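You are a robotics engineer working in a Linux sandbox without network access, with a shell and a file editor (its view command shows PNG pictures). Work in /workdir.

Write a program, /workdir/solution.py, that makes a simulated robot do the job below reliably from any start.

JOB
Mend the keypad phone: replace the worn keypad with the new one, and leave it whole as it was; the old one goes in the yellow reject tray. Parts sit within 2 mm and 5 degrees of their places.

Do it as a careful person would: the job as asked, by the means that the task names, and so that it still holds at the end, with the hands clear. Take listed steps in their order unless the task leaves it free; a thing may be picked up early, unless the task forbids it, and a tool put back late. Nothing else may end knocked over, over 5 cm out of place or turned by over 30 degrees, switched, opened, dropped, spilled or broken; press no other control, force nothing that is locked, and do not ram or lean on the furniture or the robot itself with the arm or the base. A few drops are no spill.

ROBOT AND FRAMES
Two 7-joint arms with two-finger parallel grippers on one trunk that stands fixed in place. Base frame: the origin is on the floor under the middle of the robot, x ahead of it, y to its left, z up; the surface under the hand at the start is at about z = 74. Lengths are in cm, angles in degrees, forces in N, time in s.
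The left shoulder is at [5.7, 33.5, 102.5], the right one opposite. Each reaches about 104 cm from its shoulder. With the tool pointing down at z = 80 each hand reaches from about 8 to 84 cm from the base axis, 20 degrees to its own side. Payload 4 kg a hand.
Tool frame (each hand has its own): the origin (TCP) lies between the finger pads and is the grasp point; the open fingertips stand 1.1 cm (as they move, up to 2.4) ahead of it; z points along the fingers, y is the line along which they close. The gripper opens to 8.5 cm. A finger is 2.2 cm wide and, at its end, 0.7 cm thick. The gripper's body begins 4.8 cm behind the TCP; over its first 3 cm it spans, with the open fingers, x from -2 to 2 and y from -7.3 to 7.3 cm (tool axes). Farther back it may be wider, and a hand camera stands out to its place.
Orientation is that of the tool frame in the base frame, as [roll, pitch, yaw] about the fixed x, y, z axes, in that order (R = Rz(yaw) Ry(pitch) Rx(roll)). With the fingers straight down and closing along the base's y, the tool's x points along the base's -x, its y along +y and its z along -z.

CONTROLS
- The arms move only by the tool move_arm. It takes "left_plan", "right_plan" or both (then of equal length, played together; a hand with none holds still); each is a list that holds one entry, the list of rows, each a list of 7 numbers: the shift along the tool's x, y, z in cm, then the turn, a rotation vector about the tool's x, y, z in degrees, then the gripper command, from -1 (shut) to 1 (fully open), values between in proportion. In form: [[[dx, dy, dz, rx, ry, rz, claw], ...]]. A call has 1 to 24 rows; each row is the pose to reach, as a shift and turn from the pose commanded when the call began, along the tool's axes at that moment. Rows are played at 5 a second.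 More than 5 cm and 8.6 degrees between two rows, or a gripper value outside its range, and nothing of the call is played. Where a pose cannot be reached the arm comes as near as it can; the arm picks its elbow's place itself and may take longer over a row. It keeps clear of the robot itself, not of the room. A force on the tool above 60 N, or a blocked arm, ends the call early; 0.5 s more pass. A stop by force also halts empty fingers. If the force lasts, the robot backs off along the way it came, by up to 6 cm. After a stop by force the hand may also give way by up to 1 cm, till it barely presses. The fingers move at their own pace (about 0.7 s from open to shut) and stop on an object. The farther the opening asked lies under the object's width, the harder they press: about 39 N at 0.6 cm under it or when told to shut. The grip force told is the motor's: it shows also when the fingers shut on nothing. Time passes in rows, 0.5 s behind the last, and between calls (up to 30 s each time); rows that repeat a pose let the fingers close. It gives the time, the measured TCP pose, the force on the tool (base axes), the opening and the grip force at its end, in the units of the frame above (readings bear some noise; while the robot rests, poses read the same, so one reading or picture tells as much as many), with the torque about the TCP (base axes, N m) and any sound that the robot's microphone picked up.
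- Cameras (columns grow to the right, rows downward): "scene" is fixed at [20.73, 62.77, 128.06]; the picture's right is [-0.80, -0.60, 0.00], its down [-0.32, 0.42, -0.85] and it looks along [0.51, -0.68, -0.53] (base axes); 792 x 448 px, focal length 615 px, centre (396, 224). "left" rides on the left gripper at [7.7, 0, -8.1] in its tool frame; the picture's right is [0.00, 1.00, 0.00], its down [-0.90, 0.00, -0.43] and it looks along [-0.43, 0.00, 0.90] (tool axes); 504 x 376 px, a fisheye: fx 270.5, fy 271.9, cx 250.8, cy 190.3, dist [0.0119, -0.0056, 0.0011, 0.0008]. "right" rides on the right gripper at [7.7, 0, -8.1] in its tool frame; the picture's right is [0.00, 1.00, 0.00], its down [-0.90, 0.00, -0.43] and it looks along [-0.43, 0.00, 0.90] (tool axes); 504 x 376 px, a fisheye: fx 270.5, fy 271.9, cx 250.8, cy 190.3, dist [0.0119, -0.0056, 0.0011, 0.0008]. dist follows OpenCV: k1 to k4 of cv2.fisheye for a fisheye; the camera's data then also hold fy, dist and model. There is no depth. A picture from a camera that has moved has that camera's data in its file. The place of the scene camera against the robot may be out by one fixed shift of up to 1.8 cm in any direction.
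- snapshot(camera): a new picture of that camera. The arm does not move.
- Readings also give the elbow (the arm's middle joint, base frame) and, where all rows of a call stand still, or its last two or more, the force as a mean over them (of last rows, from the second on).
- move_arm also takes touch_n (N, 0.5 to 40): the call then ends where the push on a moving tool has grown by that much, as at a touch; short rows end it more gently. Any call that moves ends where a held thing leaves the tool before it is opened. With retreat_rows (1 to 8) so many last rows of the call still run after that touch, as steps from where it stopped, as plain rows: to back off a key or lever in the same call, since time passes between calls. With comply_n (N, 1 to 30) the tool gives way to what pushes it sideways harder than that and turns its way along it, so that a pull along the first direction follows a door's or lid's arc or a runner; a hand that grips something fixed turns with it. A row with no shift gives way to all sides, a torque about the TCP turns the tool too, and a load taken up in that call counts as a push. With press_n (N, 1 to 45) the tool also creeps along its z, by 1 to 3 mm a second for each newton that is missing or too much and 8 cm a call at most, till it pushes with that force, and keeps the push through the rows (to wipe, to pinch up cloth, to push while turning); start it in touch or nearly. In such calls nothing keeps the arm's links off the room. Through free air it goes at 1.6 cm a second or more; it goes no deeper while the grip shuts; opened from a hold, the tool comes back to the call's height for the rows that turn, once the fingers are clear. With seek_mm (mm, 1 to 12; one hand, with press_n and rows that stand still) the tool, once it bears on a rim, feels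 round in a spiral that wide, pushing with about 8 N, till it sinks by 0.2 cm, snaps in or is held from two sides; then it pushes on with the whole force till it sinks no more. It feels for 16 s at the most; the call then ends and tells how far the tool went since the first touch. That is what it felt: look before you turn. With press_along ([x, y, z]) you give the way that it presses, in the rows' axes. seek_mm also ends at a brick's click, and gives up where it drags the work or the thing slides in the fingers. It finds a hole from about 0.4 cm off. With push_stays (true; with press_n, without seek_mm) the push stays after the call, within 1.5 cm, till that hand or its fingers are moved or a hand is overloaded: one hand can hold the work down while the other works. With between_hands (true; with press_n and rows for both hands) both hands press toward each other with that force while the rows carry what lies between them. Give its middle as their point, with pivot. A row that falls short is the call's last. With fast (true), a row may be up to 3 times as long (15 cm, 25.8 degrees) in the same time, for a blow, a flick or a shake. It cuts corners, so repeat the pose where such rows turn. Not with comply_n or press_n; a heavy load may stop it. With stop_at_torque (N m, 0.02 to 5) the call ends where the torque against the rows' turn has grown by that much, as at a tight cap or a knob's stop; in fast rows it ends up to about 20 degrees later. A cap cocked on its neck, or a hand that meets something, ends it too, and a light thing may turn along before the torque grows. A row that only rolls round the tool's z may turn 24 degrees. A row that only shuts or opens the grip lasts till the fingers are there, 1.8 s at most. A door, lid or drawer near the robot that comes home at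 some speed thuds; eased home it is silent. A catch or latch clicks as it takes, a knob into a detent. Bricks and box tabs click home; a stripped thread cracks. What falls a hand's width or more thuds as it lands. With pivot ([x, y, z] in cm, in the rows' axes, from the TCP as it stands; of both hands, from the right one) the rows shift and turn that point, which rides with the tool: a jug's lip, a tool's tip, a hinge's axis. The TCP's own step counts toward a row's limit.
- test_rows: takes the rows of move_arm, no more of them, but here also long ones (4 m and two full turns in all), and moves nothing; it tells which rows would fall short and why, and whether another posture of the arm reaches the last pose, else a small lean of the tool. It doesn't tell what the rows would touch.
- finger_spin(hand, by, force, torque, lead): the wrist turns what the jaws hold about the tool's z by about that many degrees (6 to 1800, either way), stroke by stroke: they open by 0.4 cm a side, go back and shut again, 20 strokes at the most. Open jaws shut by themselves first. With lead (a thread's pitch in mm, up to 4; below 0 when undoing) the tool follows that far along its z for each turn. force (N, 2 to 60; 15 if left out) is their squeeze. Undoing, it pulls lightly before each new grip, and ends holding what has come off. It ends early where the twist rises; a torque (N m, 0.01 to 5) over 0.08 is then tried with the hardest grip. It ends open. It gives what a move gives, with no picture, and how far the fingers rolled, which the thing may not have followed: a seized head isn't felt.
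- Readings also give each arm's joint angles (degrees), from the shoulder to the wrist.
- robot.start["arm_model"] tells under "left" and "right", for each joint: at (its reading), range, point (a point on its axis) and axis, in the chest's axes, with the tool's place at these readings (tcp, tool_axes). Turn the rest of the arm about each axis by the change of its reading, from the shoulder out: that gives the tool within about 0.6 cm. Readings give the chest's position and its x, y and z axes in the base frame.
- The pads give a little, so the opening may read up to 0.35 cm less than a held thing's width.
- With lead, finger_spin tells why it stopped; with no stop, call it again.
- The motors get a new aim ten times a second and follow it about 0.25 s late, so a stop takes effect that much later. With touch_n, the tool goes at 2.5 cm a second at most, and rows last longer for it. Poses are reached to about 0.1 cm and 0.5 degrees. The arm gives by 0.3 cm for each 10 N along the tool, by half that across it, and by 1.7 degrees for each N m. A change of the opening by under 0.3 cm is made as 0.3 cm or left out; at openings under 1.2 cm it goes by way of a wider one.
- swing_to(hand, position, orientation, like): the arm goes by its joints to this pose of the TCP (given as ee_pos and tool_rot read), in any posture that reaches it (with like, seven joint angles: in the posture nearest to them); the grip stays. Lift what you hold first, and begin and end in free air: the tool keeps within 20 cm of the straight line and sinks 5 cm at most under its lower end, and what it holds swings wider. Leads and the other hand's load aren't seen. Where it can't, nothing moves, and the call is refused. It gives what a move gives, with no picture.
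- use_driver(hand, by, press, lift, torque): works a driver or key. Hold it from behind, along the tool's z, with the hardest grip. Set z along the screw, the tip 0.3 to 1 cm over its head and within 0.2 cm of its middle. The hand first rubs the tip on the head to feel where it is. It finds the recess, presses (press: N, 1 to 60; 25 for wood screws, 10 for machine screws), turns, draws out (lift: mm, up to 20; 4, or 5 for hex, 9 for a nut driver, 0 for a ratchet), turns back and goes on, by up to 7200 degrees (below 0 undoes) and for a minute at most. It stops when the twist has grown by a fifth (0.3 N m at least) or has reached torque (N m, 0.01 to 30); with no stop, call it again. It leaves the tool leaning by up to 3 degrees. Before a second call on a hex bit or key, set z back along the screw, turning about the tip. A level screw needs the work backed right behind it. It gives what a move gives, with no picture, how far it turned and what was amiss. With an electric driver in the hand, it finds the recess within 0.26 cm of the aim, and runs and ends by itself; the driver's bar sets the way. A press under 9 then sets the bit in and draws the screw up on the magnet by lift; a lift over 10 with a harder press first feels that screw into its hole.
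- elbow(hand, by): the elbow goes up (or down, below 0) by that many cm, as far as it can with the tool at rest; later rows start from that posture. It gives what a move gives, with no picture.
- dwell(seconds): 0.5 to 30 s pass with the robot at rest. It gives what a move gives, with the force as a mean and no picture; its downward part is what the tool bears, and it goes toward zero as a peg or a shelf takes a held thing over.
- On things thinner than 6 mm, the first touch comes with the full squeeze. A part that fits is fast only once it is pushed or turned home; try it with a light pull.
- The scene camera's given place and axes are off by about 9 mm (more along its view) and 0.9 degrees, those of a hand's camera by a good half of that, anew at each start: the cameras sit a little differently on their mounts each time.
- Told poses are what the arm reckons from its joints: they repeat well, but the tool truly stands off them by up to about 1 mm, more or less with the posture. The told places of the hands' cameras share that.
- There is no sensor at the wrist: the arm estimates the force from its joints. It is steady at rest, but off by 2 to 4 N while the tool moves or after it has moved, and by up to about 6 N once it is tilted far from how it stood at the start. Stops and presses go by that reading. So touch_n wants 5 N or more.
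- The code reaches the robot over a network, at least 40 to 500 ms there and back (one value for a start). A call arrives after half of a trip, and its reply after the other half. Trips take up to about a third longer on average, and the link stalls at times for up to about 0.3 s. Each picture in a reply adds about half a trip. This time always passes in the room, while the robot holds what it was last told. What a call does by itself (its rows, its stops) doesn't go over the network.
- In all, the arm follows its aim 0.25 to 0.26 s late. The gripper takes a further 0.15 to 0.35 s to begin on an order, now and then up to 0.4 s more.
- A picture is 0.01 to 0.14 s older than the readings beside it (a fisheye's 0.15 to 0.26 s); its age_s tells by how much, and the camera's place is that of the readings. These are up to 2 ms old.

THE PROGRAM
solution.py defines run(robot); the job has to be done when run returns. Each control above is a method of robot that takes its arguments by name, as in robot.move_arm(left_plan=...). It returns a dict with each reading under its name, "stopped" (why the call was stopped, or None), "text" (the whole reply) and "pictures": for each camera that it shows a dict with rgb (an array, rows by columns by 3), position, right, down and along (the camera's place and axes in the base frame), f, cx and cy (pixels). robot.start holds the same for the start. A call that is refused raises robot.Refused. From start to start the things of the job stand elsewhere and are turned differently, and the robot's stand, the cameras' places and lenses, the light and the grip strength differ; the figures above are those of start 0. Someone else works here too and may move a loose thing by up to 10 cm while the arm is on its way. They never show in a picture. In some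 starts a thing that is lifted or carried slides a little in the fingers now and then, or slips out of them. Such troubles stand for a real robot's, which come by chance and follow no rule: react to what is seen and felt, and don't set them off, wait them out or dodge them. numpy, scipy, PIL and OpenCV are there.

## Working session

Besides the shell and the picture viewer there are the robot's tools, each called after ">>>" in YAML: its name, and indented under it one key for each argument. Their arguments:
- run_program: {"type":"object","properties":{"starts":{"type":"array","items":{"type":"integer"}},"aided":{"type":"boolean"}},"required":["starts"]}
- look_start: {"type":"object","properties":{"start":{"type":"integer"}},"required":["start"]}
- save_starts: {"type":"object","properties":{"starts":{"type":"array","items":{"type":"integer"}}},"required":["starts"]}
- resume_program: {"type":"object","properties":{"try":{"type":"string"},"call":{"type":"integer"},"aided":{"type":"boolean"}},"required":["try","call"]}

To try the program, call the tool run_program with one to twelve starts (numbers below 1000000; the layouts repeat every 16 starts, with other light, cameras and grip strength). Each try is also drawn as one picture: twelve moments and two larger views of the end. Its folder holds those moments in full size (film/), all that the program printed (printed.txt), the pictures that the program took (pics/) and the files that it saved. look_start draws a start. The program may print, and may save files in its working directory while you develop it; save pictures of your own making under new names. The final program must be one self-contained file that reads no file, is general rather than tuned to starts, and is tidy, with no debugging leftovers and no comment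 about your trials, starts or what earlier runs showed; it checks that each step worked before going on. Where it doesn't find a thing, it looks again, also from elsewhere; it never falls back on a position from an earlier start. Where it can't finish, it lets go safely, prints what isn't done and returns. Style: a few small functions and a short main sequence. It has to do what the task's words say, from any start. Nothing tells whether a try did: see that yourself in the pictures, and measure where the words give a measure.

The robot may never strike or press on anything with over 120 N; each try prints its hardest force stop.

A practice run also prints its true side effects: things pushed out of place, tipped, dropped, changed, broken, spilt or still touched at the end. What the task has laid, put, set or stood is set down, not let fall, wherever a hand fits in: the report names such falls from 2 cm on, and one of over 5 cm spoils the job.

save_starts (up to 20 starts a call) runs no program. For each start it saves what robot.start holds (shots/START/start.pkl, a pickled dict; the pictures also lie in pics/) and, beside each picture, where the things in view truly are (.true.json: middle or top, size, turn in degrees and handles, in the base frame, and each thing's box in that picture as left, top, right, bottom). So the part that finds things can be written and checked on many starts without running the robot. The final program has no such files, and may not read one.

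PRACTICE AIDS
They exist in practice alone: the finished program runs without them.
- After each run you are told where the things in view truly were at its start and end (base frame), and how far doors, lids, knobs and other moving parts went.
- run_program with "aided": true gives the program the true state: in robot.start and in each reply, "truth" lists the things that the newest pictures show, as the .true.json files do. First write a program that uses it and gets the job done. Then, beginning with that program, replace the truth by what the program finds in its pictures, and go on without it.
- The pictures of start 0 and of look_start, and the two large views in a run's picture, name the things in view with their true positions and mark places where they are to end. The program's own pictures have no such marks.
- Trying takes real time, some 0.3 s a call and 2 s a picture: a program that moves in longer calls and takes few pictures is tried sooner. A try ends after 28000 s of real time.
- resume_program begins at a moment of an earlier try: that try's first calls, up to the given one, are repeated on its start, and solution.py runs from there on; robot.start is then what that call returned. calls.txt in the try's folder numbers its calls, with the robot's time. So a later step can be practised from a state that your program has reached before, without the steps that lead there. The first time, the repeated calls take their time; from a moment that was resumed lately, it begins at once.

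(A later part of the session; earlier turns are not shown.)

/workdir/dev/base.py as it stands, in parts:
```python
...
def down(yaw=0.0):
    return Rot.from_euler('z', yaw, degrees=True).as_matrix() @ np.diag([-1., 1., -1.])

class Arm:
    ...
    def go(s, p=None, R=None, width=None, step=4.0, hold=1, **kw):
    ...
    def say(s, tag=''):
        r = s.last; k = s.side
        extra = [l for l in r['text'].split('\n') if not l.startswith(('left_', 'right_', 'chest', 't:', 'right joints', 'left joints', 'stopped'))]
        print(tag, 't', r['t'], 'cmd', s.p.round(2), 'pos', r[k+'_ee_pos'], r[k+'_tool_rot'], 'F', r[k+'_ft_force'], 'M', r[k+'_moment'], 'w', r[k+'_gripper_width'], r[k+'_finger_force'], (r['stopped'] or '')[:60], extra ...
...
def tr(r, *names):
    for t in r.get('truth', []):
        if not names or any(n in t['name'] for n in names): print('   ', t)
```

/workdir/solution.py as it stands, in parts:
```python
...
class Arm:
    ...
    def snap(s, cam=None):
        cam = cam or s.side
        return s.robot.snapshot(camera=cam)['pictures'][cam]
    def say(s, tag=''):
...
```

```bash
cd /workdir; cut -c1-200 runs/012_start2/printed.txt | head -24; tail -14 runs/012_start2/calls.txt
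cat > dev/e7.py <<'EOF'
def run(robot):
    a = Arm(robot, 'right'); a.claw = 6/8.5*2-1
    a.go([60.5, -3.5, 82], down(-90)); a.go(width=0, hold=3)
    a.go([60.5, -3.5, 81.3]); a.go([60.5, -3.5, 80.5], step=0.06, touch_n=5); a.say()
    for k in range(12):
        a.go(a.p - [0, 0, 0.2]); a.say()
        if a.last['right_ft_force'][2] > 36: break
    a.go([60.5, -3.5, 82]); a.say()
    tr(robot.snapshot(camera='right'), 'shell', 'worn', 'vice', 'circ', 'batt')
    a.go([60.5, -3.5, 81.3]); a.go([60.5, -3.5, 80.5], step=0.06, touch_n=5); a.say()
    a.go(hold=6, press_n=30); a.say(); print(a.last['text'])
    a.go([60.5, -3.5, 82]); a.say()
EOF
cat dev/base.py dev/e7.py > solution.py
```

```text
(0, 0, 0) got [0.03 0.03 0.12] F [-0.7, 0.2, 1.0] w 4.8 []
(0.05, 0, 0) got [0.01 0.03 0.12] F [-0.8, 0.0, 0.7] w 4.8 []
(0.1, 0, 0) got [ 0.04 -0.01  0.61] F [0.6, 1.5, 0.2] w 4.8 []
(0.15, 0, 0) got [ 0.17 -0.04  0.66] F [0.2, 1.0, -0.1] w 4.8 []
(-0.05, 0, 0) got [0.01 0.01 0.14] F [0.5, 0.7, 0.8] w 4.8 []
(-0.1, 0, 0) got [-0.01 -0.01  0.1 ] F [3.1, 0.7, 0.8] w 4.8 []
(-0.15, 0, 0) got [-0.1   0.02  0.66] F [1.7, 1.3, -0.3] w 4.8 []
(0, 0.05, 0) got [0.04 0.05 0.1 ] F [-0.1, 1.0, 0.6] w 4.8 []
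(0, 0.1, 0) got [0.01 0.04 0.55] F [0.0, -2.0, -0.2] w 4.8 []
(0, 0.15, 0) got [0.02 0.07 0.56] F [-0.2, 0.8, -0.2] w 4.8 []
(0, -0.05, 0) got [0.02 0.   0.08] F [-1.5, -0.1, 4.2] w 4.8 []
(0, -0.1, 0) got [ 0.07 -0.05  0.63] F [0.0, 0.1, 1.1] w 4.8 []
(0, -0.15, 0) got [ 0.03 -0.11  0.69] F [-0.3, 0.1, -0.1] w 4.8 []
(0, 0, 0.7) got [0.01 0.03 0.54] F [0.4, 1.0, -0.5] w 4.8 []
(0, 0, 1.5) got [0.03 0.04 0.69] F [0.7, 0.7, 0.4] w 4.8 []
(0, 0, -0.7) got [0.01 0.02 0.11] F [0.5, 1.6, 0.2] w 4.8 []
(0, 0, -1.5) got [0.02 0.01 0.65] F [0.3, 0.4, 1.1] w 4.8 []
(0, 0, 0) got [0.02 0.01 0.1 ] F [0.7, -0.5, 0.6] w 4.8 []
 t 169.8 cmd [60.52 -3.51 79.6 ] pos [60.56, -3.5, 79.95] [179.9, -0.2, 90.0] F [-0.1, 0.2, 2.9] M [-0.22, 0.16, 0.14] w 4.8 20.3  []
 t 170.9 cmd [60.52 -3.51 79.5 ] pos [60.57, -3.5, 79.95] [179.9, -0.2, 90.0] F [-0.7, 0.0, 4.3] M [-0.25, 0.16, 0.13] w 4.8 20.3  []
 t 171.9 cmd [60.52 -3.51 79.4 ] pos [60.57, -3.49, 79.95] [179.9, -0.2, 90.0] F [-1.2, -0.3, 5.8] M [-0.27, 0.2, 0.13] w 4.8 20.2  []
 t 172.9 cmd [60.52 -3.51 79.3 ] pos [60.57, -3.48, 79.94] [179.9, -0.2, 90.0] F [-1.8, -0.6, 7.3] M [-0.29, 0.21, 0.13] w 4.8 20.5  []
 t 174.0 cmd [60.52 -3.51 79.2 ] pos [60.57, -3.47, 79.94] [179.9, -0.2, 90.0] F [-2.3, -1.0, 8.8] M [-0.28, 0.23, 0.13] w 4.8 21.1  []
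 t 175.0 cmd [60.52 -3.51 79.1 ] pos [60.57, -3.47, 79.94] [179.9, -0.2, 90.0] F [-1.8, 0.0, 10.0] M [-0.29, 0.24, 0.12] w 4.8 20.3  []
81 165.1 s move_arm
82 165.3 s snapshot
83 166.4 s move_arm
84 169.8 s move_arm
85 170.9 s move_arm
86 171.9 s move_arm
87 172.9 s move_arm
88 174.0 s move_arm
89 175.0 s move_arm
90 176.0 s move_arm
91 177.1 s move_arm
92 178.1 s move_arm
93 179.5 s move_arm
94 179.7 s snapshot
```

>>> resume_program:
  try: "runs/012_start2"
  call: 94
  aided: true

```text
start 2: the program ran to its end; ended at 208 s after 22 calls; force stops 0; side effects: kp back is still touched; picture: runs/013_start2/film.png
truly, at the start (base frame, cm): new keypad middle [59.5, 11.5, 75.7], turned -90.0 degrees; front shell middle [60.5, -3.5, 77.0], turned -90.0 degrees; back shell middle [60.5, -3.5, 77.6], turned -90.0 degrees; tray top [69.0, -22.5, 75.0], turned -90.0 degrees; phone vice middle [60.5, -4.7, 75.7], turned -90.0 degrees; yellow reject tray middle [69.0, -22.5, 75.7], turned -90.0 degrees; green job board middle [63.5, -3.5, 74.6], turned -90.0 degrees
truly, at the end (base frame, cm): new keypad middle [59.5, 11.5, 75.7], turned -90.0 degrees; front shell middle [60.6, -3.5, 77.0], turned -90.0 degrees; back shell middle [60.6, -3.5, 77.6], turned -90.0 degrees; tray top [69.0, -22.5, 75.0], turned -90.0 degrees; phone vice middle [60.6, -4.7, 75.7], turned -90.0 degrees; green job board middle [63.5, -3.5, 74.6], turned -90.0 degrees; yellow reject tray middle [69.0, -22.5, 75.7], turned -90.0 degrees; keypad leaflet middle [88.7, -2.4, 87.3], turned -89.0 degrees
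.35] pos [60.57, -3.45, 80.78] [179.6, 0.1, 89.8] F [-8.2, -5.5, 21.1] M [0.08, 0.26, 0.21] w 0.0 22.8  []
 t 196.0 cmd [60.5  -3.5  79.15] pos [60.57, -3.45, 80.77] [179.5, 0.1, 89.7] F [-8.1, -6.2, 23.9] M [0.06, 0.24, 0.22] w 0.0 22.7  []
 t 197.1 cmd [60.5  -3.5  78.95] pos [60.58, -3.44, 80.77] [179.4, 0.1, 89.7] F [-9.1, -6.9, 26.7] M [0.04, 0.27, 0.22] w 0.0 22.9  []
 t 198.1 cmd [60.5  -3.5  78.75] pos [60.59, -3.44, 80.77] [179.4, 0.1, 89.7] F [-10.4, -7.5, 29.8] M [0.01, 0.27, 0.23] w 0.0 22.9  []
 t 199.1 cmd [60.5  -3.5  78.55] pos [60.59, -3.44, 80.76] [179.3, 0.0, 89.7] F [-10.5, -7.0, 32.3] M [0.04, 0.26, 0.22] w 0.0 22.4  []
 t 200.2 cmd [60.5 -3.5 82. ] pos [60.52, -3.47, 81.93] [179.9, 0.1, 89.8] F [0.3, 0.7, -1.3] M [0.01, 0.17, -0.08] w 0.0 27.0  []
    {'name': 'front shell', 'centre': [60.5, -3.5, 77.0], 'size': [11.1, 4.8, 1.1], 'yaw': -90.0, 'tilt': 0, 'foot_top_z': [76.4, 77.5]}
    {'name': 'back shell', 'centre': [60.5, -3.5, 77.6], 'size': [11.2, 4.8, 1.6], 'yaw': -90.0, 'tilt': 0, 'foot_top_z': [76.8, 78.4]}
    {'name': 'phone vice', 'centre': [60.5, -4.7, 75.7], 'size': [18.4, 8.0, 2.1], 'yaw': -90.0, 'tilt': 0, 'foot_top_z': [74.6, 76.7]}
 t 204.5 cmd [60.5  -3.5  80.85] pos [60.52, -3.43, 80.85] [179.8, 0.1, 89.8] F [-0.1, 1.7, 1.5] M [-0.14, -0.03, -0.13] w 0.0 23.3 stopped in row 12 (right hand): the force on the tool change []
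 t 206.6 cmd [60.5  -3.5  80.79] pos [60.53, -3.42, 80.79] [179.5, 0.0, 89.8] F [-9.8, -3.7, 30.2] M [-0.32, 0.22, -0.13] w 0.0 23.0  []
t: 206.6
left_ee_pos: [51.38, 17.68, 100.55]
left_tool_rot: [-180.0, 0.0, -179.9]
left_ft_force: [0.3, -0.7, -0.5]
left_mean force: [0.34, -0.68, -0.57]
left_moment: [0.07, -0.02, 0.12]
left_gripper_width: 8.53
left_finger_force: 0.1
left_joint angles: [-9.9, 32.9, -48.4, 80.5, 24.6, 77.4, 140.8]
left_elbow: [27.99, 37.61, 138.01]
right_ee_pos: [60.53, -3.42, 80.79]
right_tool_rot: [179.5, 0.0, 89.8]
right_ft_force: [-9.8, -3.7, 30.2]
right_mean force: [-7.88, -2.76, 23.51]
right_moment: [-0.32, 0.22, -0.13]
right_gripper_width: 0.0
right_finger_force: 23.0
right_joint angles: [15.9, 58.3, -29.1, 63.4, 27.6, 64.3, 45.0]
right_elbow: [40.41, -23.91, 124.9]
right joints allow a turn about the tool's z of: [260.0, -140.0]
chest position: [-0.08, -0.0, 102.49]
chest axes: [[1.0, 0.0, 0.0008], [0.0, 1.0, 0.0001], [-0.0008, -0.0001, 1.0]]
 t 207.6 cmd [60.5 -3.5 82. ] pos [60.54, -3.42, 80.82] [179.6, 0.0, 89.8] F [-3.6, 0.2, 12.9] M [-0.22, 0.07, -0.13] w 0.0 22.7  []
```

```bash
cd /workdir; cut -c1-230 runs/013_start2/printed.txt
```

```text
 t 186.7 cmd [60.5  -3.5  80.95] pos [60.54, -3.47, 80.95] [179.8, 0.1, 89.8] F [-0.1, -1.1, 0.9] M [0.25, 0.17, 0.16] w 0.0 23.0 stopped in row 10 (right hand): the force on the tool change []
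 t 187.7 cmd [60.5  -3.5  80.75] pos [60.55, -3.46, 80.94] [179.8, 0.1, 89.8] F [-1.2, -1.6, 3.3] M [0.27, 0.14, 0.15] w 0.0 22.3  []
 t 188.8 cmd [60.5  -3.5  80.55] pos [60.55, -3.45, 80.93] [179.8, 0.1, 89.7] F [-2.3, -2.5, 6.4] M [0.26, 0.18, 0.15] w 0.0 23.1  []
 t 189.8 cmd [60.5  -3.5  80.35] pos [60.55, -3.45, 80.92] [179.6, 0.1, 89.7] F [-2.3, -3.1, 9.1] M [0.23, 0.18, 0.17] w 0.0 22.9  []
 t 190.8 cmd [60.5  -3.5  80.15] pos [60.56, -3.44, 80.91] [179.7, 0.1, 89.7] F [-4.4, -3.8, 12.5] M [0.21, 0.24, 0.15] w 0.0 22.9  []
 t 191.9 cmd [60.5  -3.5  79.95] pos [60.56, -3.44, 80.9] [179.7, 0.1, 89.7] F [-5.0, -4.2, 14.0] M [0.22, 0.25, 0.15] w 0.0 22.9  []
 t 192.9 cmd [60.5  -3.5  79.75] pos [60.58, -3.42, 80.9] [179.5, 0.1, 89.7] F [-5.1, -5.1, 16.6] M [0.18, 0.23, 0.18] w 0.0 23.0  []
 t 193.9 cmd [60.5  -3.5  79.55] pos [60.58, -3.42, 80.88] [179.6, 0.0, 89.7] F [-6.4, -4.3, 19.4] M [0.17, 0.28, 0.15] w 0.0 23.3  ['heard: snap']
 t 195.0 cmd [60.5  -3.5  79.35] pos [60.57, -3.45, 80.78] [179.6, 0.1, 89.8] F [-8.2, -5.5, 21.1] M [0.08, 0.26, 0.21] w 0.0 22.8  []
 t 196.0 cmd [60.5  -3.5  79.15] pos [60.57, -3.45, 80.77] [179.5, 0.1, 89.7] F [-8.1, -6.2, 23.9] M [0.06, 0.24, 0.22] w 0.0 22.7  []
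 t 197.1 cmd [60.5  -3.5  78.95] pos [60.58, -3.44, 80.77] [179.4, 0.1, 89.7] F [-9.1, -6.9, 26.7] M [0.04, 0.27, 0.22] w 0.0 22.9  []
 t 198.1 cmd [60.5  -3.5  78.75] pos [60.59, -3.44, 80.77] [179.4, 0.1, 89.7] F [-10.4, -7.5, 29.8] M [0.01, 0.27, 0.23] w 0.0 22.9  []
 t 199.1 cmd [60.5  -3.5  78.55] pos [60.59, -3.44, 80.76] [179.3, 0.0, 89.7] F [-10.5, -7.0, 32.3] M [0.04, 0.26, 0.22] w 0.0 22.4  []
 t 200.2 cmd [60.5 -3.5 82. ] pos [60.52, -3.47, 81.93] [179.9, 0.1, 89.8] F [0.3, 0.7, -1.3] M [0.01, 0.17, -0.08] w 0.0 27.0  []
    {'name': 'front shell', 'centre': [60.5, -3.5, 77.0], 'size': [11.1, 4.8, 1.1], 'yaw': -90.0, 'tilt': 0, 'foot_top_z': [76.4, 77.5]}
    {'name': 'back shell', 'centre': [60.5, -3.5, 77.6], 'size': [11.2, 4.8, 1.6], 'yaw': -90.0, 'tilt': 0, 'foot_top_z': [76.8, 78.4]}
    {'name': 'phone vice', 'centre': [60.5, -4.7, 75.7], 'size': [18.4, 8.0, 2.1], 'yaw': -90.0, 'tilt': 0, 'foot_top_z': [74.6, 76.7]}
 t 204.5 cmd [60.5  -3.5  80.85] pos [60.52, -3.43, 80.85] [179.8, 0.1, 89.8] F [-0.1, 1.7, 1.5] M [-0.14, -0.03, -0.13] w 0.0 23.3 stopped in row 12 (right hand): the force on the tool change []
 t 206.6 cmd [60.5  -3.5  80.79] pos [60.53, -3.42, 80.79] [179.5, 0.0, 89.8] F [-9.8, -3.7, 30.2] M [-0.32, 0.22, -0.13] w 0.0 23.0  []
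t: 206.6
left_ee_pos: [51.38, 17.68, 100.55]
left_tool_rot: [-180.0, 0.0, -179.9]
left_ft_force: [0.3, -0.7, -0.5]
left_mean force: [0.34, -0.68, -0.57]
left_moment: [0.07, -0.02, 0.12]
left_gripper_width: 8.53
left_finger_force: 0.1
left_joint angles: [-9.9, 32.9, -48.4, 80.5, 24.6, 77.4, 140.8]
left_elbow: [27.99, 37.61, 138.01]
right_ee_pos: [60.53, -3.42, 80.79]
right_tool_rot: [179.5, 0.0, 89.8]
right_ft_force: [-9.8, -3.7, 30.2]
right_mean force: [-7.88, -2.76, 23.51]
right_moment: [-0.32, 0.22, -0.13]
right_gripper_width: 0.0
right_finger_force: 23.0
right_joint angles: [15.9, 58.3, -29.1, 63.4, 27.6, 64.3, 45.0]
right_elbow: [40.41, -23.91, 124.9]
right joints allow a turn about the tool's z of: [260.0, -140.0]
chest position: [-0.08, -0.0, 102.49]
chest axes: [[1.0, 0.0, 0.0008], [0.0, 1.0, 0.0001], [-0.0008, -0.0001, 1.0]]
 t 207.6 cmd [60.5 -3.5 82. ] pos [60.54, -3.42, 80.82] [179.6, 0.0, 89.8] F [-3.6, 0.2, 12.9] M [-0.22, 0.07, -0.13] w 0.0 22.7  []
```

```bash
cd /workdir; cat > dev/aided1.py <<'EOF'
import numpy as np, cv2, pickle
from scipy.spatial.transform import Rotation as Rot
LOG = []
def rot(v): return Rot.from_rotvec(v, degrees=True).as_matrix()
def frame(p, R=np.eye(3)):
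    T = np.eye(4); T[:3, :3] = R; T[:3, 3] = p; return T
def shifted(T, d):
    T = T.copy(); T[:3, 3] += d; return T
def wrap(a): return (a + 180) % 360 - 180
DOWN = np.diag([-1., 1., -1.])
def tool(yaw, lean=(0, 0)): return rot([lean[0], lean[1], 0]) @ rot([0, 0, yaw]) @ DOWN
def split(R):
    ax = np.cross([0, 0, -1], R[:, 2]); s = np.linalg.norm(ax)
    lean = ax / max(s, 1e-9) * np.degrees(np.arctan2(s, -R[2, 2]))
    M = rot(-lean) @ R @ DOWN
    return np.degrees(np.arctan2(M[1, 0], M[0, 0])), lean[:2]
def tip(w): return 1.1 + np.sqrt(5.749**2 - (3.7 - (8.5 - w) / 2)**2) - 4.4
class Lost(Exception): pass
class Hand:
    def __init__(s, robot, side):
        s.robot, s.side, s.sign = robot, side, 1 if side == 'left' else -1
        s.last = robot.start; s.opening = 8.5
        s.shoulder = np.array(robot.start['chest position']) + robot.start['arm_model'][side]['point'][1]
    def read(s, k): return s.last[s.side + '_' + k]
    def pose(s): return frame(s.read('ee_pos'), Rot.from_euler('xyz', s.read('tool_rot'), degrees=True).as_matrix())
    def stretch(s, T): return np.linalg.norm(T[:3, 3] - 31 * T[:3, 2] - s.shoulder)
    def send(s, rows, **kw):
        s.last = s.robot.move_arm(**{s.side + '_plan': [[[*map(float, r), s.opening / 4.25 - 1] for r in rows]]}, **kw)
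        ex = [l for l in s.last['text'].split('\n') if 'heard' in l or 'reach' in l or 'left the tool' in l or 'short' in l]
        if ex: print('   !!', s.last['t'], ex)
        if 'left the tool' in (s.last['stopped'] or ''): raise Lost()
    def move(s, T, step=3.0, **kw):
        while True:
            A = s.pose(); (y0, l0), (y1, l1) = split(A[:3, :3]), split(T[:3, :3])
            y0, y1 = [wrap(y - 130 * s.sign) + 130 * s.sign for y in (y0, y1)]
            n = int(max(1, np.ceil(np.linalg.norm(T[:3, 3] - A[:3, 3]) / step), np.ceil((abs(y1 - y0) + np.linalg.norm(l1 - l0)) / 8)))
            rows = []
            for f in np.arange(1, min(n, 23) + 1) / n:
                R = tool(y0 + f * (y1 - y0), l0 + f * (l1 - l0))
                rows.append([*(A[:3, :3].T @ (T[:3, 3] - A[:3, 3]) * f), *Rot.from_matrix(A[:3, :3].T @ R).as_rotvec(degrees=True)])
            s.send(rows + rows[-1:], **kw)
            if n <= 23 or s.last['stopped']: return
    def grip(s, w):
        s.opening = w; s.send([[0] * 6] * 3); return s.read('gripper_width')
    def look(s, tag):
        r = s.robot.snapshot(camera=s.side)
        tru = {t['name']: t for t in r['truth']}
        LOG.append(dict(tag=tag, side=s.side, pic=r['pictures'][s.side], tool=s.pose(), w=s.read('gripper_width'), truth=tru, t=r['t']))
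        return tru
    def fit(s, T):
        yaw, lean = split(T[:3, :3]); d = T[:3, 3] - s.shoulder; ax = np.array([d[1], -d[0]]) / np.hypot(d[0], d[1])
        for a in range(0, 50, 2):
            U = frame(T[:3, 3], tool(yaw, lean + a * ax))
            if s.stretch(U) < 72.3: break
        return U
# name: width, tip height relative to centre, half height, lift
P = {'back shell': (4.8, -0.6, 0.8), 'slim battery': (3.4, -0.17, 0.28), 'circuit board': (4.0, -0.34, 0.4), 'worn keypad': (4.0, 0.07, 0.4), 'new keypad': (4.0, 0.07, 0.4)}
def grasp_pose(h, name, t):
    w, dz, _ = P[name]
    R = tool(t['yaw'] + 90 + 90 * h.sign, (h.lean, 0))
    return frame(np.array(t['centre']) + [0, 0, dz + 1.1 * abs(np.sin(np.radians(h.lean)))] - R[:, 2] * tip(w), R)
def short(t): return t and (t['centre'], t['yaw'], t['tilt'])
def pick(h, name, t):
    for k in range(4):
        G = grasp_pose(h, name, t)
        h.opening = 8.5
        h.move(h.fit(frame([*h.pose()[:2, 3], max(83, h.pose()[2, 3])], h.pose()[:3, :3])))
        h.move(h.fit(frame([*G[:2, 3], 83], G[:3, :3])))
        h.move(h.fit(shifted(G, [0, 0, 3])))
        t2 = h.look('over ' + name).get(name)
        if t2 is None: print('not seen', name); raise RuntimeError
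        if np.linalg.norm(np.subtract(t2['centre'], t['centre'])) > 0.3: print('   MOVED', name, short(t), short(t2)); t = t2; continue
        t = t2
        if t['tilt'] > 4: print('TILTED', name, short(t)); raise RuntimeError
        G = grasp_pose(h, name, t)
        h.opening = P[name][0] + 1.0
        h.move(shifted(G, [0, 0, 1.2])); h.move(G, step=0.3, touch_n=8)
        w = h.grip(P[name][0] - 1.0)
        t2 = h.look('gripped ' + name).get(name)
        G = h.pose()
        print('pick', name, 't', h.last['t'], 'w', w, h.read('finger_force'), short(t2), G[:3, 3], 'stretch %.1f' % h.stretch(G))
        if abs(w - P[name][0]) > 0.3: h.grip(7); t = t2; continue
        h.off = G[:3, 3] - t['centre']
        h.move(shifted(G, [0, 0, 1.5]), step=0.3)
        h.move(frame([*G[:2, 3], max(G[2, 3] + 1.5, 79.3 + P[name][2] + h.off[2])], G[:3, :3]), step=1)
        return G, t
def report(h, name, tag):
    t = h.look(tag + ' ' + name).get(name)
    print('   inhand', tag, name, h.last['t'], (h.pose()[:3, 3] - t['centre'] - h.off).round(2), t['yaw'], t['tilt'], h.read('gripper_width'))
    return t
def park(h, name, xy, floor=74.0):
    A = h.pose(); R = tool(90 * h.sign, (h.lean, 0))
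    h.move(frame([*xy, A[2, 3]], R))
    z = floor + P[name][2] + h.off[2]
    h.move(frame([*xy, z + 0.8], R)); report(h, name, 'park')
    h.move(frame([*xy, z - 0.4], R), step=0.1, touch_n=6)
    h.grip(P[name][0] + 1.2); h.move(shifted(h.pose(), [0, 0, 3]))
    return h.look('parked ' + name)[name]
def insert(h, name, G, t0):
    A = h.pose(); up = 1.3 if 'shell' in name else 1.0
    h.move(frame([*G[:2, 3], A[2, 3]], G[:3, :3])); h.move(shifted(G, [0, 0, up + 0.3]))
    t = report(h, name, 'seat')
    c = h.pose()[:3, 3] - t['centre'] + t0['centre']
    G = frame(c if np.linalg.norm(c - G[:3, 3]) > 0.13 else G[:3, 3], G[:3, :3])
    for k, (dx, dy) in enumerate([(0, 0), (0, .06), (0, -.06), (.06, 0), (-.06, 0), (.06, .06), (-.06, .06), (.06, -.06), (-.06, -.06), (0, .12), (0, -.12)]):
        h.move(shifted(G, [dx, dy, up])); h.move(shifted(G, [dx, dy, up - 0.2]))
        h.move(shifted(G, [dx, dy, -0.25]), step=0.08, touch_n=6)
        e = h.pose()[:3, 3] - G[:3, 3]
        print('   try', name, (dx, dy), e.round(2), h.read('ft_force'))
        if e[2] < (0.2 if 'shell' in name else 0.06): break
    h.look('seated ' + name)
    h.grip(P[name][0] + 1.0); h.move(h.fit(shifted(h.pose(), [0, 0, 3])))
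    h.opening = 8.5; h.grip(8.5)
    print('placed', name, short(h.look('placed ' + name).get(name)))
def carry(h, name, t, then):
    for k in range(3):
        try:
            G, t1 = pick(h, name, t)
            if k == 0: first = G, t1
            return first, then()
        except Lost:
            h.opening = 8.5; h.move(h.fit(frame([*h.pose()[:2, 3], 88], h.pose()[:3, :3])))
            t = h.look('lost ' + name).get(name); print('   LOST', name, short(t))
def job(robot):
    tru = {t['name']: t for t in robot.start['truth']}
    L, R = Hand(robot, 'left'), Hand(robot, 'right')
    c = np.array(tru['back shell']['centre'])
    h, o = (L, R) if c[1] > 0 else (R, L)
    o.move(frame([42, 42 * o.sign, 102], tool(0))); o.lean = 0
    for a in range(0, 14, 2):
        h.lean = -a * h.sign
        if h.stretch(frame(c + [0, 2.9 * (h.sign < 0), 5], tool(90 * h.sign, (h.lean, 0)))) < 72.0: break
    print('phone', c, h.side, 'lean', h.lean)
    h.move(h.fit(frame(c + [-2, 0, 18], tool(0)))); tru.update(h.look('overview'))
    for yaw, d in ((0, [-1, 0, 5]), (45, [-3, 0, 9]), (135, [-2, 2, 6]), (90, [0, 0, 5])):
        h.move(h.fit(frame(c + d, tool(yaw * h.sign)))); tru.update(h.look('calib'))
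    h.grip(0); h.move(h.fit(frame(c + [0, 0, 3.8], tool(90 * h.sign, (h.lean, 0))))); h.move(shifted(h.pose(), [0, 0, -1]), step=0.08, touch_n=6)
    print('touch', h.pose()[:3, 3]); h.look('touch')
    seats, parked = {}, {}
    where = {'back shell': (0, 0, 77.6), 'slim battery': (0, 1.4, 77.9), 'circuit board': (0, 0, 77.6), 'worn keypad': (0, 2.9, 76.8)}
    at = lambda n: dict(centre=[c[0], c[1] + where[n][1], where[n][2]], yaw=-90, tilt=0)
    for name, dy in (('back shell', 13), ('slim battery', -11), ('circuit board', 0)):
        seats[name], parked[name] = carry(h, name, at(name), lambda: park(h, name, c[:2] + [-14, dy * h.sign]))
    def to_tray():
        t = np.array(tru['yellow reject tray']['centre'])
        A = h.pose(); T = h.fit(frame([t[0], t[1], 82], A[:3, :3]))
        R_ = T[:3, :3]; p = t - R_ @ A[:3, :3].T @ -h.off
        print('tray lean', split(R_))
        h.move(frame([*p[:2], 82], R_)); print('   tray', short(h.look('tray').get('yellow reject tray')))
        h.move(frame([*p[:2], 77], R_), step=0.2, touch_n=6); h.look('in tray')
        h.grip(4.5); h.move(shifted(h.pose(), -5 * R_[:, 2]), step=1)
        t = h.look('left tray'); print('   tray', short(t.get('yellow reject tray')), short(t.get('worn keypad')))
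    seats['new keypad'], _ = carry(h, 'worn keypad', at('worn keypad'), to_tray)
    parked['new keypad'] = t = tru['new keypad']
    if h.stretch(shifted(grasp_pose(h, 'new keypad', t), [0, 0, 3])) > 72.5:
        h.move(frame([50, 35 * h.sign, 95], tool(90 * h.sign)))
        _, parked['new keypad'] = carry(o, 'new keypad', t, lambda: park(o, 'new keypad', c[:2] + [-14, 20]))
        o.move(frame([42, 42 * o.sign, 102], tool(0)))
    for name in ('new keypad', 'circuit board', 'slim battery', 'back shell'):
        carry(h, name, parked[name], lambda: insert(h, name, *seats[name]))
    h.grip(0); h.move(frame(c + [0, 0, 3.8], tool(90 * h.sign, (h.lean, 0)))); h.move(shifted(h.pose(), [0, 0, -1]), step=0.08, touch_n=6)
    print('touch', h.pose()[:3, 3]); h.send([[0] * 6] * 8, press_n=28); print('pressed', h.pose()[:3, 3], h.read('ft_force'))
    h.move(h.fit(shifted(h.pose(), [0, 0, 5]))); h.grip(8.5); h.move(h.fit(frame(c + [0, 0, 6], tool(90 * h.sign)))); h.look('end')
def run(robot):
    try: job(robot)
    except Exception as e:
        import traceback; traceback.print_exc(); print('EXC', repr(e))
    pickle.dump(LOG, open('log.pkl', 'wb'))
EOF
cp dev/aided1.py solution.py
```

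```text
(no output)
```

>>> run_program:
  starts: [0,1]
  aided: true

```text
start 0: the program ran to its end; ended at 6 s after 3 calls; force stops 0; side effects: none; picture: runs/014_start0/film.png
truly, at the start (base frame, cm): new keypad middle [59.5, 26.5, 75.7], turned -90.0 degrees; front shell middle [60.5, 11.5, 77.0], turned -90.0 degrees; back shell middle [60.5, 11.5, 77.6], turned -90.0 degrees; tray top [69.0, -7.5, 75.0], turned -90.0 degrees; yellow reject tray middle [69.0, -7.5, 75.7], turned -90.0 degrees; phone vice middle [60.5, 10.3, 75.7], turned -90.0 degrees; green job board middle [63.5, 11.5, 74.6], turned -90.0 degrees
truly, at the end (base frame, cm): new keypad middle [59.5, 26.5, 75.7], turned -90.0 degrees; front shell middle [60.5, 11.5, 77.0], turned -90.0 degrees; back shell middle [60.5, 11.5, 77.6], turned -90.0 degrees; tray top [69.0, -7.5, 75.0], turned -90.0 degrees; phone vice middle [60.5, 10.3, 75.7], turned -90.0 degrees; green job board middle [63.5, 11.5, 74.6], turned -90.0 degrees; yellow reject tray middle [69.0, -7.5, 75.7], turned -90.0 degrees; keypad leaflet middle [87.7, 13.2, 87.3], turned -88.0 degrees
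phone [60.5 11.5 77.6] left lean 0
Traceback (most recent call last):
  File "solution.py", line 165, in run
    try: job(robot)
         ~~~^^^^^^^
  File "solution.py", line 134, in job
    h.move(h.fit(frame(c + [-2, 0, 18], tool(0)))); tru.update(h.look('overview'))
                                                               ~~~~~~^^^^^^^^^^^^
  File "solution.py", line 48, in look
    LOG.append(dict(tag=tag, side=s.side, pic=r['pictures'][s.side], tool=s.pose(), w=s.read('gripper_width'), truth=tru, t=r['t']))
                                                                                                                            ~^^^^^
KeyError: 't'
EXC KeyError('t')

start 1: the program ran to its end; ended at 5 s after 3 calls; force stops 0; side effects: none; picture: runs/014_start1/film.png
truly, at the start (base frame, cm): new keypad middle [69.5, 11.5, 75.7], turned -90.0 degrees; front shell middle [70.5, -3.5, 77.0], turned -90.0 degrees; back shell middle [70.5, -3.5, 77.6], turned -90.0 degrees; tray top [79.0, -22.5, 75.0], turned -90.0 degrees; phone vice middle [70.5, -4.7, 75.7], turned -90.0 degrees; yellow reject tray middle [79.0, -22.5, 75.7], turned -90.0 degrees; green job board middle [73.5, -3.5, 74.6], turned -90.0 degrees
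truly, at the end (base frame, cm): new keypad middle [69.5, 11.5, 75.7], turned -90.0 degrees; front shell middle [70.5, -3.5, 77.0], turned -90.0 degrees; back shell middle [70.5, -3.5, 77.6], turned -90.0 degrees; tray top [79.0, -22.5, 75.0], turned -90.0 degrees; phone vice middle [70.5, -4.7, 75.7], turned -90.0 degrees; green job board middle [73.5, -3.5, 74.6], turned -90.0 degrees; yellow reject tray middle [79.0, -22.5, 75.7], turned -90.0 degrees; keypad leaflet middle [95.9, 0.0, 87.3], turned -90.0 degrees; microfibre cloth middle [48.4, 61.1, 75.8], its own corners [[45.5, 64.6, 74.1], [41.1, 54.6, 74.1], [46.4, 54.7, 74.1], [59.2, 68.7, 74.1]], 35% lying open
phone [70.5 -3.5 77.6] right lean 6
Traceback (most recent call last):
  File "solution.py", line 165, in run
    try: job(robot)
         ~~~^^^^^^^
  File "solution.py", line 134, in job
    h.move(h.fit(frame(c + [-2, 0, 18], tool(0)))); tru.update(h.look('overview'))
                                                               ~~~~~~^^^^^^^^^^^^
  File "solution.py", line 48, in look
    LOG.append(dict(tag=tag, side=s.side, pic=r['pictures'][s.side], tool=s.pose(), w=s.read('gripper_width'), truth=tru, t=r['t']))
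                                                                                                                            ~^^^^^
KeyError: 't'
EXC KeyError('t')
```

```bash
cd /workdir; for d in runs/014* runs/015*; do ls $d; cut -c1-200 $d/printed.txt; done
```

```text
calls.txt
film
film.png
log.pkl
pics
printed.txt
solution.py
phone [60.5 11.5 77.6] left lean 0
Traceback (most recent call last):
  File "solution.py", line 165, in run
    try: job(robot)
         ~~~^^^^^^^
  File "solution.py", line 134, in job
    h.move(h.fit(frame(c + [-2, 0, 18], tool(0)))); tru.update(h.look('overview'))
                                                               ~~~~~~^^^^^^^^^^^^
  File "solution.py", line 48, in look
    LOG.append(dict(tag=tag, side=s.side, pic=r['pictures'][s.side], tool=s.pose(), w=s.read('gripper_width'), truth=tru, t=r['t']))
                                                                                                                            ~^^^^^
KeyError: 't'
EXC KeyError('t')
calls.txt
film
film.png
log.pkl
pics
printed.txt
solution.py
phone [70.5 -3.5 77.6] right lean 6
Traceback (most recent call last):
  File "solution.py", line 165, in run
    try: job(robot)
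         ~~~^^^^^^^
  File "solution.py", line 134, in job
    h.move(h.fit(frame(c + [-2, 0, 18], tool(0)))); tru.update(h.look('overview'))
                                                               ~~~~~~^^^^^^^^^^^^
  File "solution.py", line 48, in look
    LOG.append(dict(tag=tag, side=s.side, pic=r['pictures'][s.side], tool=s.pose(), w=s.read('gripper_width'), truth=tru, t=r['t']))
                                                                                                                            ~^^^^^
KeyError: 't'
EXC KeyError('t')ls: cannot access 'runs/015*': No such file or directory
cut: 'runs/015*/printed.txt': No such file or directory
```

```bash
cd /workdir; sed -i "s/t=r\['t'\]))/t=s.last['t']))/" dev/aided1.py; cp dev/aided1.py solution.py
```

```text
(no output)
```

>>> run_program:
  starts: [0,1]
  aided: true

```text
start 0: the program ran to its end; ended at 258 s after 176 calls; force stops 0; side effects: none; picture: runs/015_start0/film.png
truly, at the start (base frame, cm): new keypad middle [59.5, 26.5, 75.7], turned -90.0 degrees; front shell middle [60.5, 11.5, 77.0], turned -90.0 degrees; back shell middle [60.5, 11.5, 77.6], turned -90.0 degrees; tray top [69.0, -7.5, 75.0], turned -90.0 degrees; yellow reject tray middle [69.0, -7.5, 75.7], turned -90.0 degrees; phone vice middle [60.5, 10.3, 75.7], turned -90.0 degrees; green job board middle [63.5, 11.5, 74.6], turned -90.0 degrees
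truly, at the end (base frame, cm): front shell middle [60.5, 11.5, 77.0], turned -90.0 degrees; back shell middle [60.5, 11.5, 77.6], turned -90.0 degrees; worn keypad middle [69.2, -7.5, 75.4], turned -90.0 degrees; tray top [68.9, -7.5, 75.0], turned -90.0 degrees; phone vice middle [60.5, 10.3, 75.7], turned -90.0 degrees; green job board middle [63.5, 11.5, 74.6], turned -90.0 degrees; yellow reject tray middle [68.9, -7.5, 75.7], turned -90.0 degrees; keypad leaflet middle [87.7, 13.2, 87.3], turned -88.0 degrees
phone [60.5 11.5 77.6] left lean 0
touch [60.53 11.48 80.78]
pick back shell t 33.9 w 4.79 33.8 ([60.5, 11.5, 77.6], -90.0, 0) [60.44 11.49 79.16] stretch 59.5
   !! 36.2 ['heard: pop']
   inhand park back shell 40.9 [-0.04 -0.04  0.01] -90.0 0 4.79
pick slim battery t 58.5 w 3.4 34.0 ([60.5, 12.9, 77.9], -90.0, 0) [60.49 12.9  80.08] stretch 59.0
   inhand park slim battery 65.5 [-0.1  -0.04 -0.05] -90.0 0 3.4
pick circuit board t 82.3 w 3.99 34.8 ([60.5, 11.5, 77.6], -90.0, 0) [60.48 11.47 79.58] stretch 59.6
   inhand park circuit board 88.9 [-0.05 -0.08 -0.06] -90.0 0 3.99
pick worn keypad t 105.8 w 3.83 36.9 ([60.6, 14.4, 76.8], -90.0, 0) [60.53 14.38 79.21] stretch 58.6
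tray lean (np.float64(89.70000000000002), array([-4.4448204 , -6.71680651]))
   tray ([69.0, -7.5, 75.7], -90.0, 0)
   tray ([68.9, -7.5, 75.7], -90.0, 0) ([69.1, -7.5, 75.4], -90.0, 0)
pick new keypad t 136.4 w 3.83 37.4 ([59.6, 26.5, 75.7], -90.0, 0) [59.52 26.56 78.04] stretch 54.5
   inhand seat new keypad 143.2 [-0.04 -0.07  0.01] -90.0 1 3.83
   try new keypad (0, 0) [-0.04  0.03 -0.03] [-1.9, -0.6, 4.9]
placed new keypad ([60.5, 14.4, 76.8], -90.0, 0)
pick circuit board t 165.6 w 3.99 34.0 ([46.7, 11.6, 74.4], -90.0, 0) [46.64 11.67 76.29] stretch 46.7
   inhand seat circuit board 172.6 [-0.06 -0.01 -0.01] -90.0 0 3.99
   try circuit board (0, 0) [-0.01  0.    0.03] [-0.8, -1.2, 3.0]
placed circuit board ([60.5, 11.5, 77.6], -90.0, 0)
pick slim battery t 194.4 w 3.4 36.4 ([46.7, 0.5, 74.3], -90.0, 0) [46.66  0.53 76.42] stretch 52.6
   inhand seat slim battery 201.9 [-0.08 -0.02  0.06] -90.0 0 3.4
   try slim battery (0, 0) [ 0.02 -0.02 -0.05] [-2.5, -1.0, 3.6]
placed slim battery ([60.6, 12.9, 77.9], -90.0, 0)
pick back shell t 223.9 w 4.79 36.3 ([46.7, 24.5, 74.8], -90.0, 0) [46.64 24.49 76.38] stretch 42.2
   inhand seat back shell 231.4 [-0.11  0.01 -0.08] -89.0 0 4.79
   try back shell (0, 0) [0.03 0.01 0.12] [-0.3, 0.4, 1.4]
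placed back shell ([60.5, 11.5, 77.7], -90.0, 0)
touch [60.48 11.52 80.91]
   !! 252.6 ['heard: snap']
pressed [60.49 11.52 80.74] [-10.5, 4.0, 28.4]

start 1: the program ran to its end; ended at 328 s after 227 calls; force stops 0; side effects: none; picture: runs/015_start1/film.png
truly, at the start (base frame, cm): new keypad middle [69.5, 11.5, 75.7], turned -90.0 degrees; front shell middle [70.5, -3.5, 77.0], turned -90.0 degrees; back shell middle [70.5, -3.5, 77.6], turned -90.0 degrees; tray top [79.0, -22.5, 75.0], turned -90.0 degrees; phone vice middle [70.5, -4.7, 75.7], turned -90.0 degrees; yellow reject tray middle [79.0, -22.5, 75.7], turned -90.0 degrees; green job board middle [73.5, -3.5, 74.6], turned -90.0 degrees
truly, at the end (base frame, cm): new keypad middle [70.6, -0.6, 76.8], turned -90.0 degrees; circuit board middle [70.5, -3.5, 77.6], turned -90.0 degrees; slim battery middle [70.6, -2.1, 77.9], turned -90.0 degrees; front shell middle [70.5, -3.5, 77.0], turned -90.0 degrees; back shell middle [70.5, -3.5, 77.6], turned -90.0 degrees; worn keypad middle [78.9, -22.6, 75.4], turned -90.0 degrees; tray top [78.8, -22.5, 75.0], turned -90.0 degrees; phone vice middle [70.5, -4.7, 75.7], turned -90.0 degrees; green job board middle [73.5, -3.5, 74.6], turned -90.0 degrees; yellow reject tray middle [78.8, -22.5, 75.7], turned -90.0 degrees; keypad leaflet middle [95.9, 0.0, 87.3], turned -90.0 degrees; microfibre cloth middle [48.4, 61.1, 75.8], its own corners [[45.5, 64.6, 74.1], [41.1, 54.6, 74.1], [46.4, 54.7, 74.1], [59.2, 68.7, 74.1]], 35% lying open
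70.3
   inhand park circuit board 80.5 [0.01 0.09 0.  ] -90.0 0 4.01
pick worn keypad t 96.5 w 3.84 28.1 ([70.5, -0.6, 76.8], -90.0, 0) [70.48 -0.78 79.25] stretch 71.6
tray lean (np.float64(-89.98375254376332), array([ 7.09272185, -5.63262082]))
   tray ([79.0, -22.5, 75.7], -90.0, 0)
   tray ([78.8, -22.5, 75.7], -90.0, 0) ([78.8, -22.6, 75.4], -90.0, 0)
pick new keypad t 126.5 w 3.89 28.8 ([69.5, 11.5, 75.7], -90.0, 0) [69.49 11.43 78.08] stretch 67.6
   inhand park new keypad 133.0 [-0.04  0.01  0.03] -90.0 0 3.89
pick new keypad t 154.9 w 3.84 28.5 ([56.5, 16.6, 74.4], -90.0, 0) [56.49 16.18 76.81] stretch 68.9
   inhand seat new keypad 162.1 [ 0.07 -0.13  0.05] -90.0 1 3.84
   try new keypad (0, 0) [0.02 0.   0.  ] [-1.4, 1.1, 4.2]
placed new keypad ([70.5, -0.6, 76.8], -90.0, 0)
pick circuit board t 182.6 w 4.01 31.7 ([56.6, -3.2, 74.4], -90.0, 0) [56.61 -3.47 76.46] stretch 57.7
   inhand seat circuit board 189.2 [-0.04  0.04  0.04] -90.0 0 4.01
   try circuit board (0, 0) [0.   0.08 0.09] [-2.2, -1.3, 4.1]
   try circuit board (0, 0.06) [0.04 0.08 0.07] [-2.0, 0.0, 4.2]
   try circuit board (0, -0.06) [ 0.04 -0.01  0.18] [-2.0, 0.6, 0.2]
   try circuit board (0.06, 0) [0.06 0.02 0.15] [-2.8, -0.1, 4.5]
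   try circuit board (-0.06, 0) [-0.01  0.03  0.2 ] [0.1, -1.1, 2.1]
   try circuit board (0.06, 0.06) [0.08 0.06 0.24] [-0.5, 0.1, -0.2]
   try circuit board (-0.06, 0.06) [0.02 0.01 0.17] [-0.7, -0.3, 0.9]
   try circuit board (0.06, -0.06) [ 0.06 -0.02  0.15] [-0.1, 1.5, 5.5]
   try circuit board (-0.06, -0.06) [-0.03 -0.02  0.17] [-0.3, 1.3, -0.1]
   try circuit board (0, 0.12) [0.05 0.09 0.17] [-1.1, -1.6, 4.1]
   try circuit board (0, -0.12) [-0.03 -0.02  0.18] [-0.8, 0.9, 0.9]
placed circuit board ([70.5, -3.5, 77.6], -90.0, 0)
pick slim battery t 264.4 w 3.41 32.2 ([56.5, 7.9, 74.3], -90.0, 0) [56.51  7.69 76.57] stretch 63.5
   inhand seat slim battery 271.2 [-0.07  0.06 -0.03] -90.0 0 3.41
   try slim battery (0, 0) [0.04 0.   0.04] [-0.4, -1.1, 2.6]
placed slim battery ([70.6, -2.1, 77.9], -90.0, 0)
pick back shell t 291.0 w 4.8 32.7 ([56.6, -16.3, 74.8], -90.0, 0) [ 56.62 -16.53  76.49] stretch 52.8
   inhand seat back shell 297.9 [-0.05 -0.04  0.05] -90.0 0 4.8
   try back shell (0, 0) [ 0.01 -0.01  0.66] [-0.7, 0.0, -1.0]
   try back shell (0, 0.06) [-0.02  0.04  0.17] [-1.1, -0.2, 1.8]
placed back shell ([70.5, -3.5, 77.7], -90.0, 0)
touch [70.51 -3.58 81.04]
   !! 323.1 ['heard: snap']
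pressed [70.63 -3.47 80.84] [-11.3, -5.0, 28.0]
```

```bash
cd /workdir; for d in runs/015*; do cut -c1-200 $d/printed.txt; done
```

```text
phone [60.5 11.5 77.6] left lean 0
touch [60.53 11.48 80.78]
pick back shell t 33.9 w 4.79 33.8 ([60.5, 11.5, 77.6], -90.0, 0) [60.44 11.49 79.16] stretch 59.5
   !! 36.2 ['heard: pop']
   inhand park back shell 40.9 [-0.04 -0.04  0.01] -90.0 0 4.79
pick slim battery t 58.5 w 3.4 34.0 ([60.5, 12.9, 77.9], -90.0, 0) [60.49 12.9  80.08] stretch 59.0
   inhand park slim battery 65.5 [-0.1  -0.04 -0.05] -90.0 0 3.4
pick circuit board t 82.3 w 3.99 34.8 ([60.5, 11.5, 77.6], -90.0, 0) [60.48 11.47 79.58] stretch 59.6
   inhand park circuit board 88.9 [-0.05 -0.08 -0.06] -90.0 0 3.99
pick worn keypad t 105.8 w 3.83 36.9 ([60.6, 14.4, 76.8], -90.0, 0) [60.53 14.38 79.21] stretch 58.6
tray lean (np.float64(89.70000000000002), array([-4.4448204 , -6.71680651]))
   tray ([69.0, -7.5, 75.7], -90.0, 0)
   tray ([68.9, -7.5, 75.7], -90.0, 0) ([69.1, -7.5, 75.4], -90.0, 0)
pick new keypad t 136.4 w 3.83 37.4 ([59.6, 26.5, 75.7], -90.0, 0) [59.52 26.56 78.04] stretch 54.5
   inhand seat new keypad 143.2 [-0.04 -0.07  0.01] -90.0 1 3.83
   try new keypad (0, 0) [-0.04  0.03 -0.03] [-1.9, -0.6, 4.9]
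placed new keypad ([60.5, 14.4, 76.8], -90.0, 0)
pick circuit board t 165.6 w 3.99 34.0 ([46.7, 11.6, 74.4], -90.0, 0) [46.64 11.67 76.29] stretch 46.7
   inhand seat circuit board 172.6 [-0.06 -0.01 -0.01] -90.0 0 3.99
   try circuit board (0, 0) [-0.01  0.    0.03] [-0.8, -1.2, 3.0]
placed circuit board ([60.5, 11.5, 77.6], -90.0, 0)
pick slim battery t 194.4 w 3.4 36.4 ([46.7, 0.5, 74.3], -90.0, 0) [46.66  0.53 76.42] stretch 52.6
   inhand seat slim battery 201.9 [-0.08 -0.02  0.06] -90.0 0 3.4
   try slim battery (0, 0) [ 0.02 -0.02 -0.05] [-2.5, -1.0, 3.6]
placed slim battery ([60.6, 12.9, 77.9], -90.0, 0)
pick back shell t 223.9 w 4.79 36.3 ([46.7, 24.5, 74.8], -90.0, 0) [46.64 24.49 76.38] stretch 42.2
   inhand seat back shell 231.4 [-0.11  0.01 -0.08] -89.0 0 4.79
   try back shell (0, 0) [0.03 0.01 0.12] [-0.3, 0.4, 1.4]
placed back shell ([60.5, 11.5, 77.7], -90.0, 0)
touch [60.48 11.52 80.91]
   !! 252.6 ['heard: snap']
pressed [60.49 11.52 80.74] [-10.5, 4.0, 28.4]
phone [70.5 -3.5 77.6] right lean 6
touch [70.57 -3.48 80.91]
pick back shell t 30.6 w 4.8 32.4 ([70.5, -3.5, 77.6], -90.0, 0) [70.5  -3.74 79.27] stretch 70.2
   !! 32.6 ['heard: pop']
   inhand park back shell 37.1 [ 0.03 -0.03  0.04] -90.0 0 4.8
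pick slim battery t 52.9 w 3.41 32.7 ([70.5, -2.1, 77.9], -90.0, 0) [70.55 -2.43 80.15] stretch 71.0
   inhand park slim battery 59.2 [-0.05  0.03  0.05] -90.0 1 3.41
pick circuit board t 74.3 w 4.01 31.6 ([70.5, -3.5, 77.6], -90.0, 0) [70.47 -3.77 79.6 ] stretch 70.3
   inhand park circuit board 80.5 [0.01 0.09 0.  ] -90.0 0 4.01
pick worn keypad t 96.5 w 3.84 28.1 ([70.5, -0.6, 76.8], -90.0, 0) [70.48 -0.78 79.25] stretch 71.6
tray lean (np.float64(-89.98375254376332), array([ 7.09272185, -5.63262082]))
   tray ([79.0, -22.5, 75.7], -90.0, 0)
   tray ([78.8, -22.5, 75.7], -90.0, 0) ([78.8, -22.6, 75.4], -90.0, 0)
pick new keypad t 126.5 w 3.89 28.8 ([69.5, 11.5, 75.7], -90.0, 0) [69.49 11.43 78.08] stretch 67.6
   inhand park new keypad 133.0 [-0.04  0.01  0.03] -90.0 0 3.89
pick new keypad t 154.9 w 3.84 28.5 ([56.5, 16.6, 74.4], -90.0, 0) [56.49 16.18 76.81] stretch 68.9
   inhand seat new keypad 162.1 [ 0.07 -0.13  0.05] -90.0 1 3.84
   try new keypad (0, 0) [0.02 0.   0.  ] [-1.4, 1.1, 4.2]
placed new keypad ([70.5, -0.6, 76.8], -90.0, 0)
pick circuit board t 182.6 w 4.01 31.7 ([56.6, -3.2, 74.4], -90.0, 0) [56.61 -3.47 76.46] stretch 57.7
   inhand seat circuit board 189.2 [-0.04  0.04  0.04] -90.0 0 4.01
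   try circuit board (0, 0) [0.   0.08 0.09] [-2.2, -1.3, 4.1]
   try circuit board (0, 0.06) [0.04 0.08 0.07] [-2.0, 0.0, 4.2]
   try circuit board (0, -0.06) [ 0.04 -0.01  0.18] [-2.0, 0.6, 0.2]
   try circuit board (0.06, 0) [0.06 0.02 0.15] [-2.8, -0.1, 4.5]
   try circuit board (-0.06, 0) [-0.01  0.03  0.2 ] [0.1, -1.1, 2.1]
   try circuit board (0.06, 0.06) [0.08 0.06 0.24] [-0.5, 0.1, -0.2]
   try circuit board (-0.06, 0.06) [0.02 0.01 0.17] [-0.7, -0.3, 0.9]
   try circuit board (0.06, -0.06) [ 0.06 -0.02  0.15] [-0.1, 1.5, 5.5]
   try circuit board (-0.06, -0.06) [-0.03 -0.02  0.17] [-0.3, 1.3, -0.1]
   try circuit board (0, 0.12) [0.05 0.09 0.17] [-1.1, -1.6, 4.1]
   try circuit board (0, -0.12) [-0.03 -0.02  0.18] [-0.8, 0.9, 0.9]
placed circuit board ([70.5, -3.5, 77.6], -90.0, 0)
pick slim battery t 264.4 w 3.41 32.2 ([56.5, 7.9, 74.3], -90.0, 0) [56.51  7.69 76.57] stretch 63.5
   inhand seat slim battery 271.2 [-0.07  0.06 -0.03] -90.0 0 3.41
   try slim battery (0, 0) [0.04 0.   0.04] [-0.4, -1.1, 2.6]
placed slim battery ([70.6, -2.1, 77.9], -90.0, 0)
pick back shell t 291.0 w 4.8 32.7 ([56.6, -16.3, 74.8], -90.0, 0) [ 56.62 -16.53  76.49] stretch 52.8
   inhand seat back shell 297.9 [-0.05 -0.04  0.05] -90.0 0 4.8
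   try back shell (0, 0) [ 0.01 -0.01  0.66] [-0.7, 0.0, -1.0]
   try back shell (0, 0.06) [-0.02  0.04  0.17] [-1.1, -0.2, 1.8]
placed back shell ([70.5, -3.5, 77.7], -90.0, 0)
touch [70.51 -3.58 81.04]
   !! 323.1 ['heard: snap']
pressed [70.63 -3.47 80.84] [-11.3, -5.0, 28.0]
```

```bash
cd /workdir; python3 - <<'EOF'
s=open('dev/aided1.py').read()
s=s.replace("LOG = []\n","LOG = []\nimport builtins\n_f = open('log.txt', 'w')\ndef print(*a): builtins.print(*a, file=_f, flush=True)\n")
s=s.replace("import traceback; traceback.print_exc(); print","print")
s=s.replace("if e[2] < (0.2 if 'shell' in name else 0.06): break","if e[2] < (0.22 if 'shell' in name else 0.09) or k == 4: break")
open('dev/aided1.py','w').write(s)
EOF
cp dev/aided1.py solution.py
```

```text
(no output)
```

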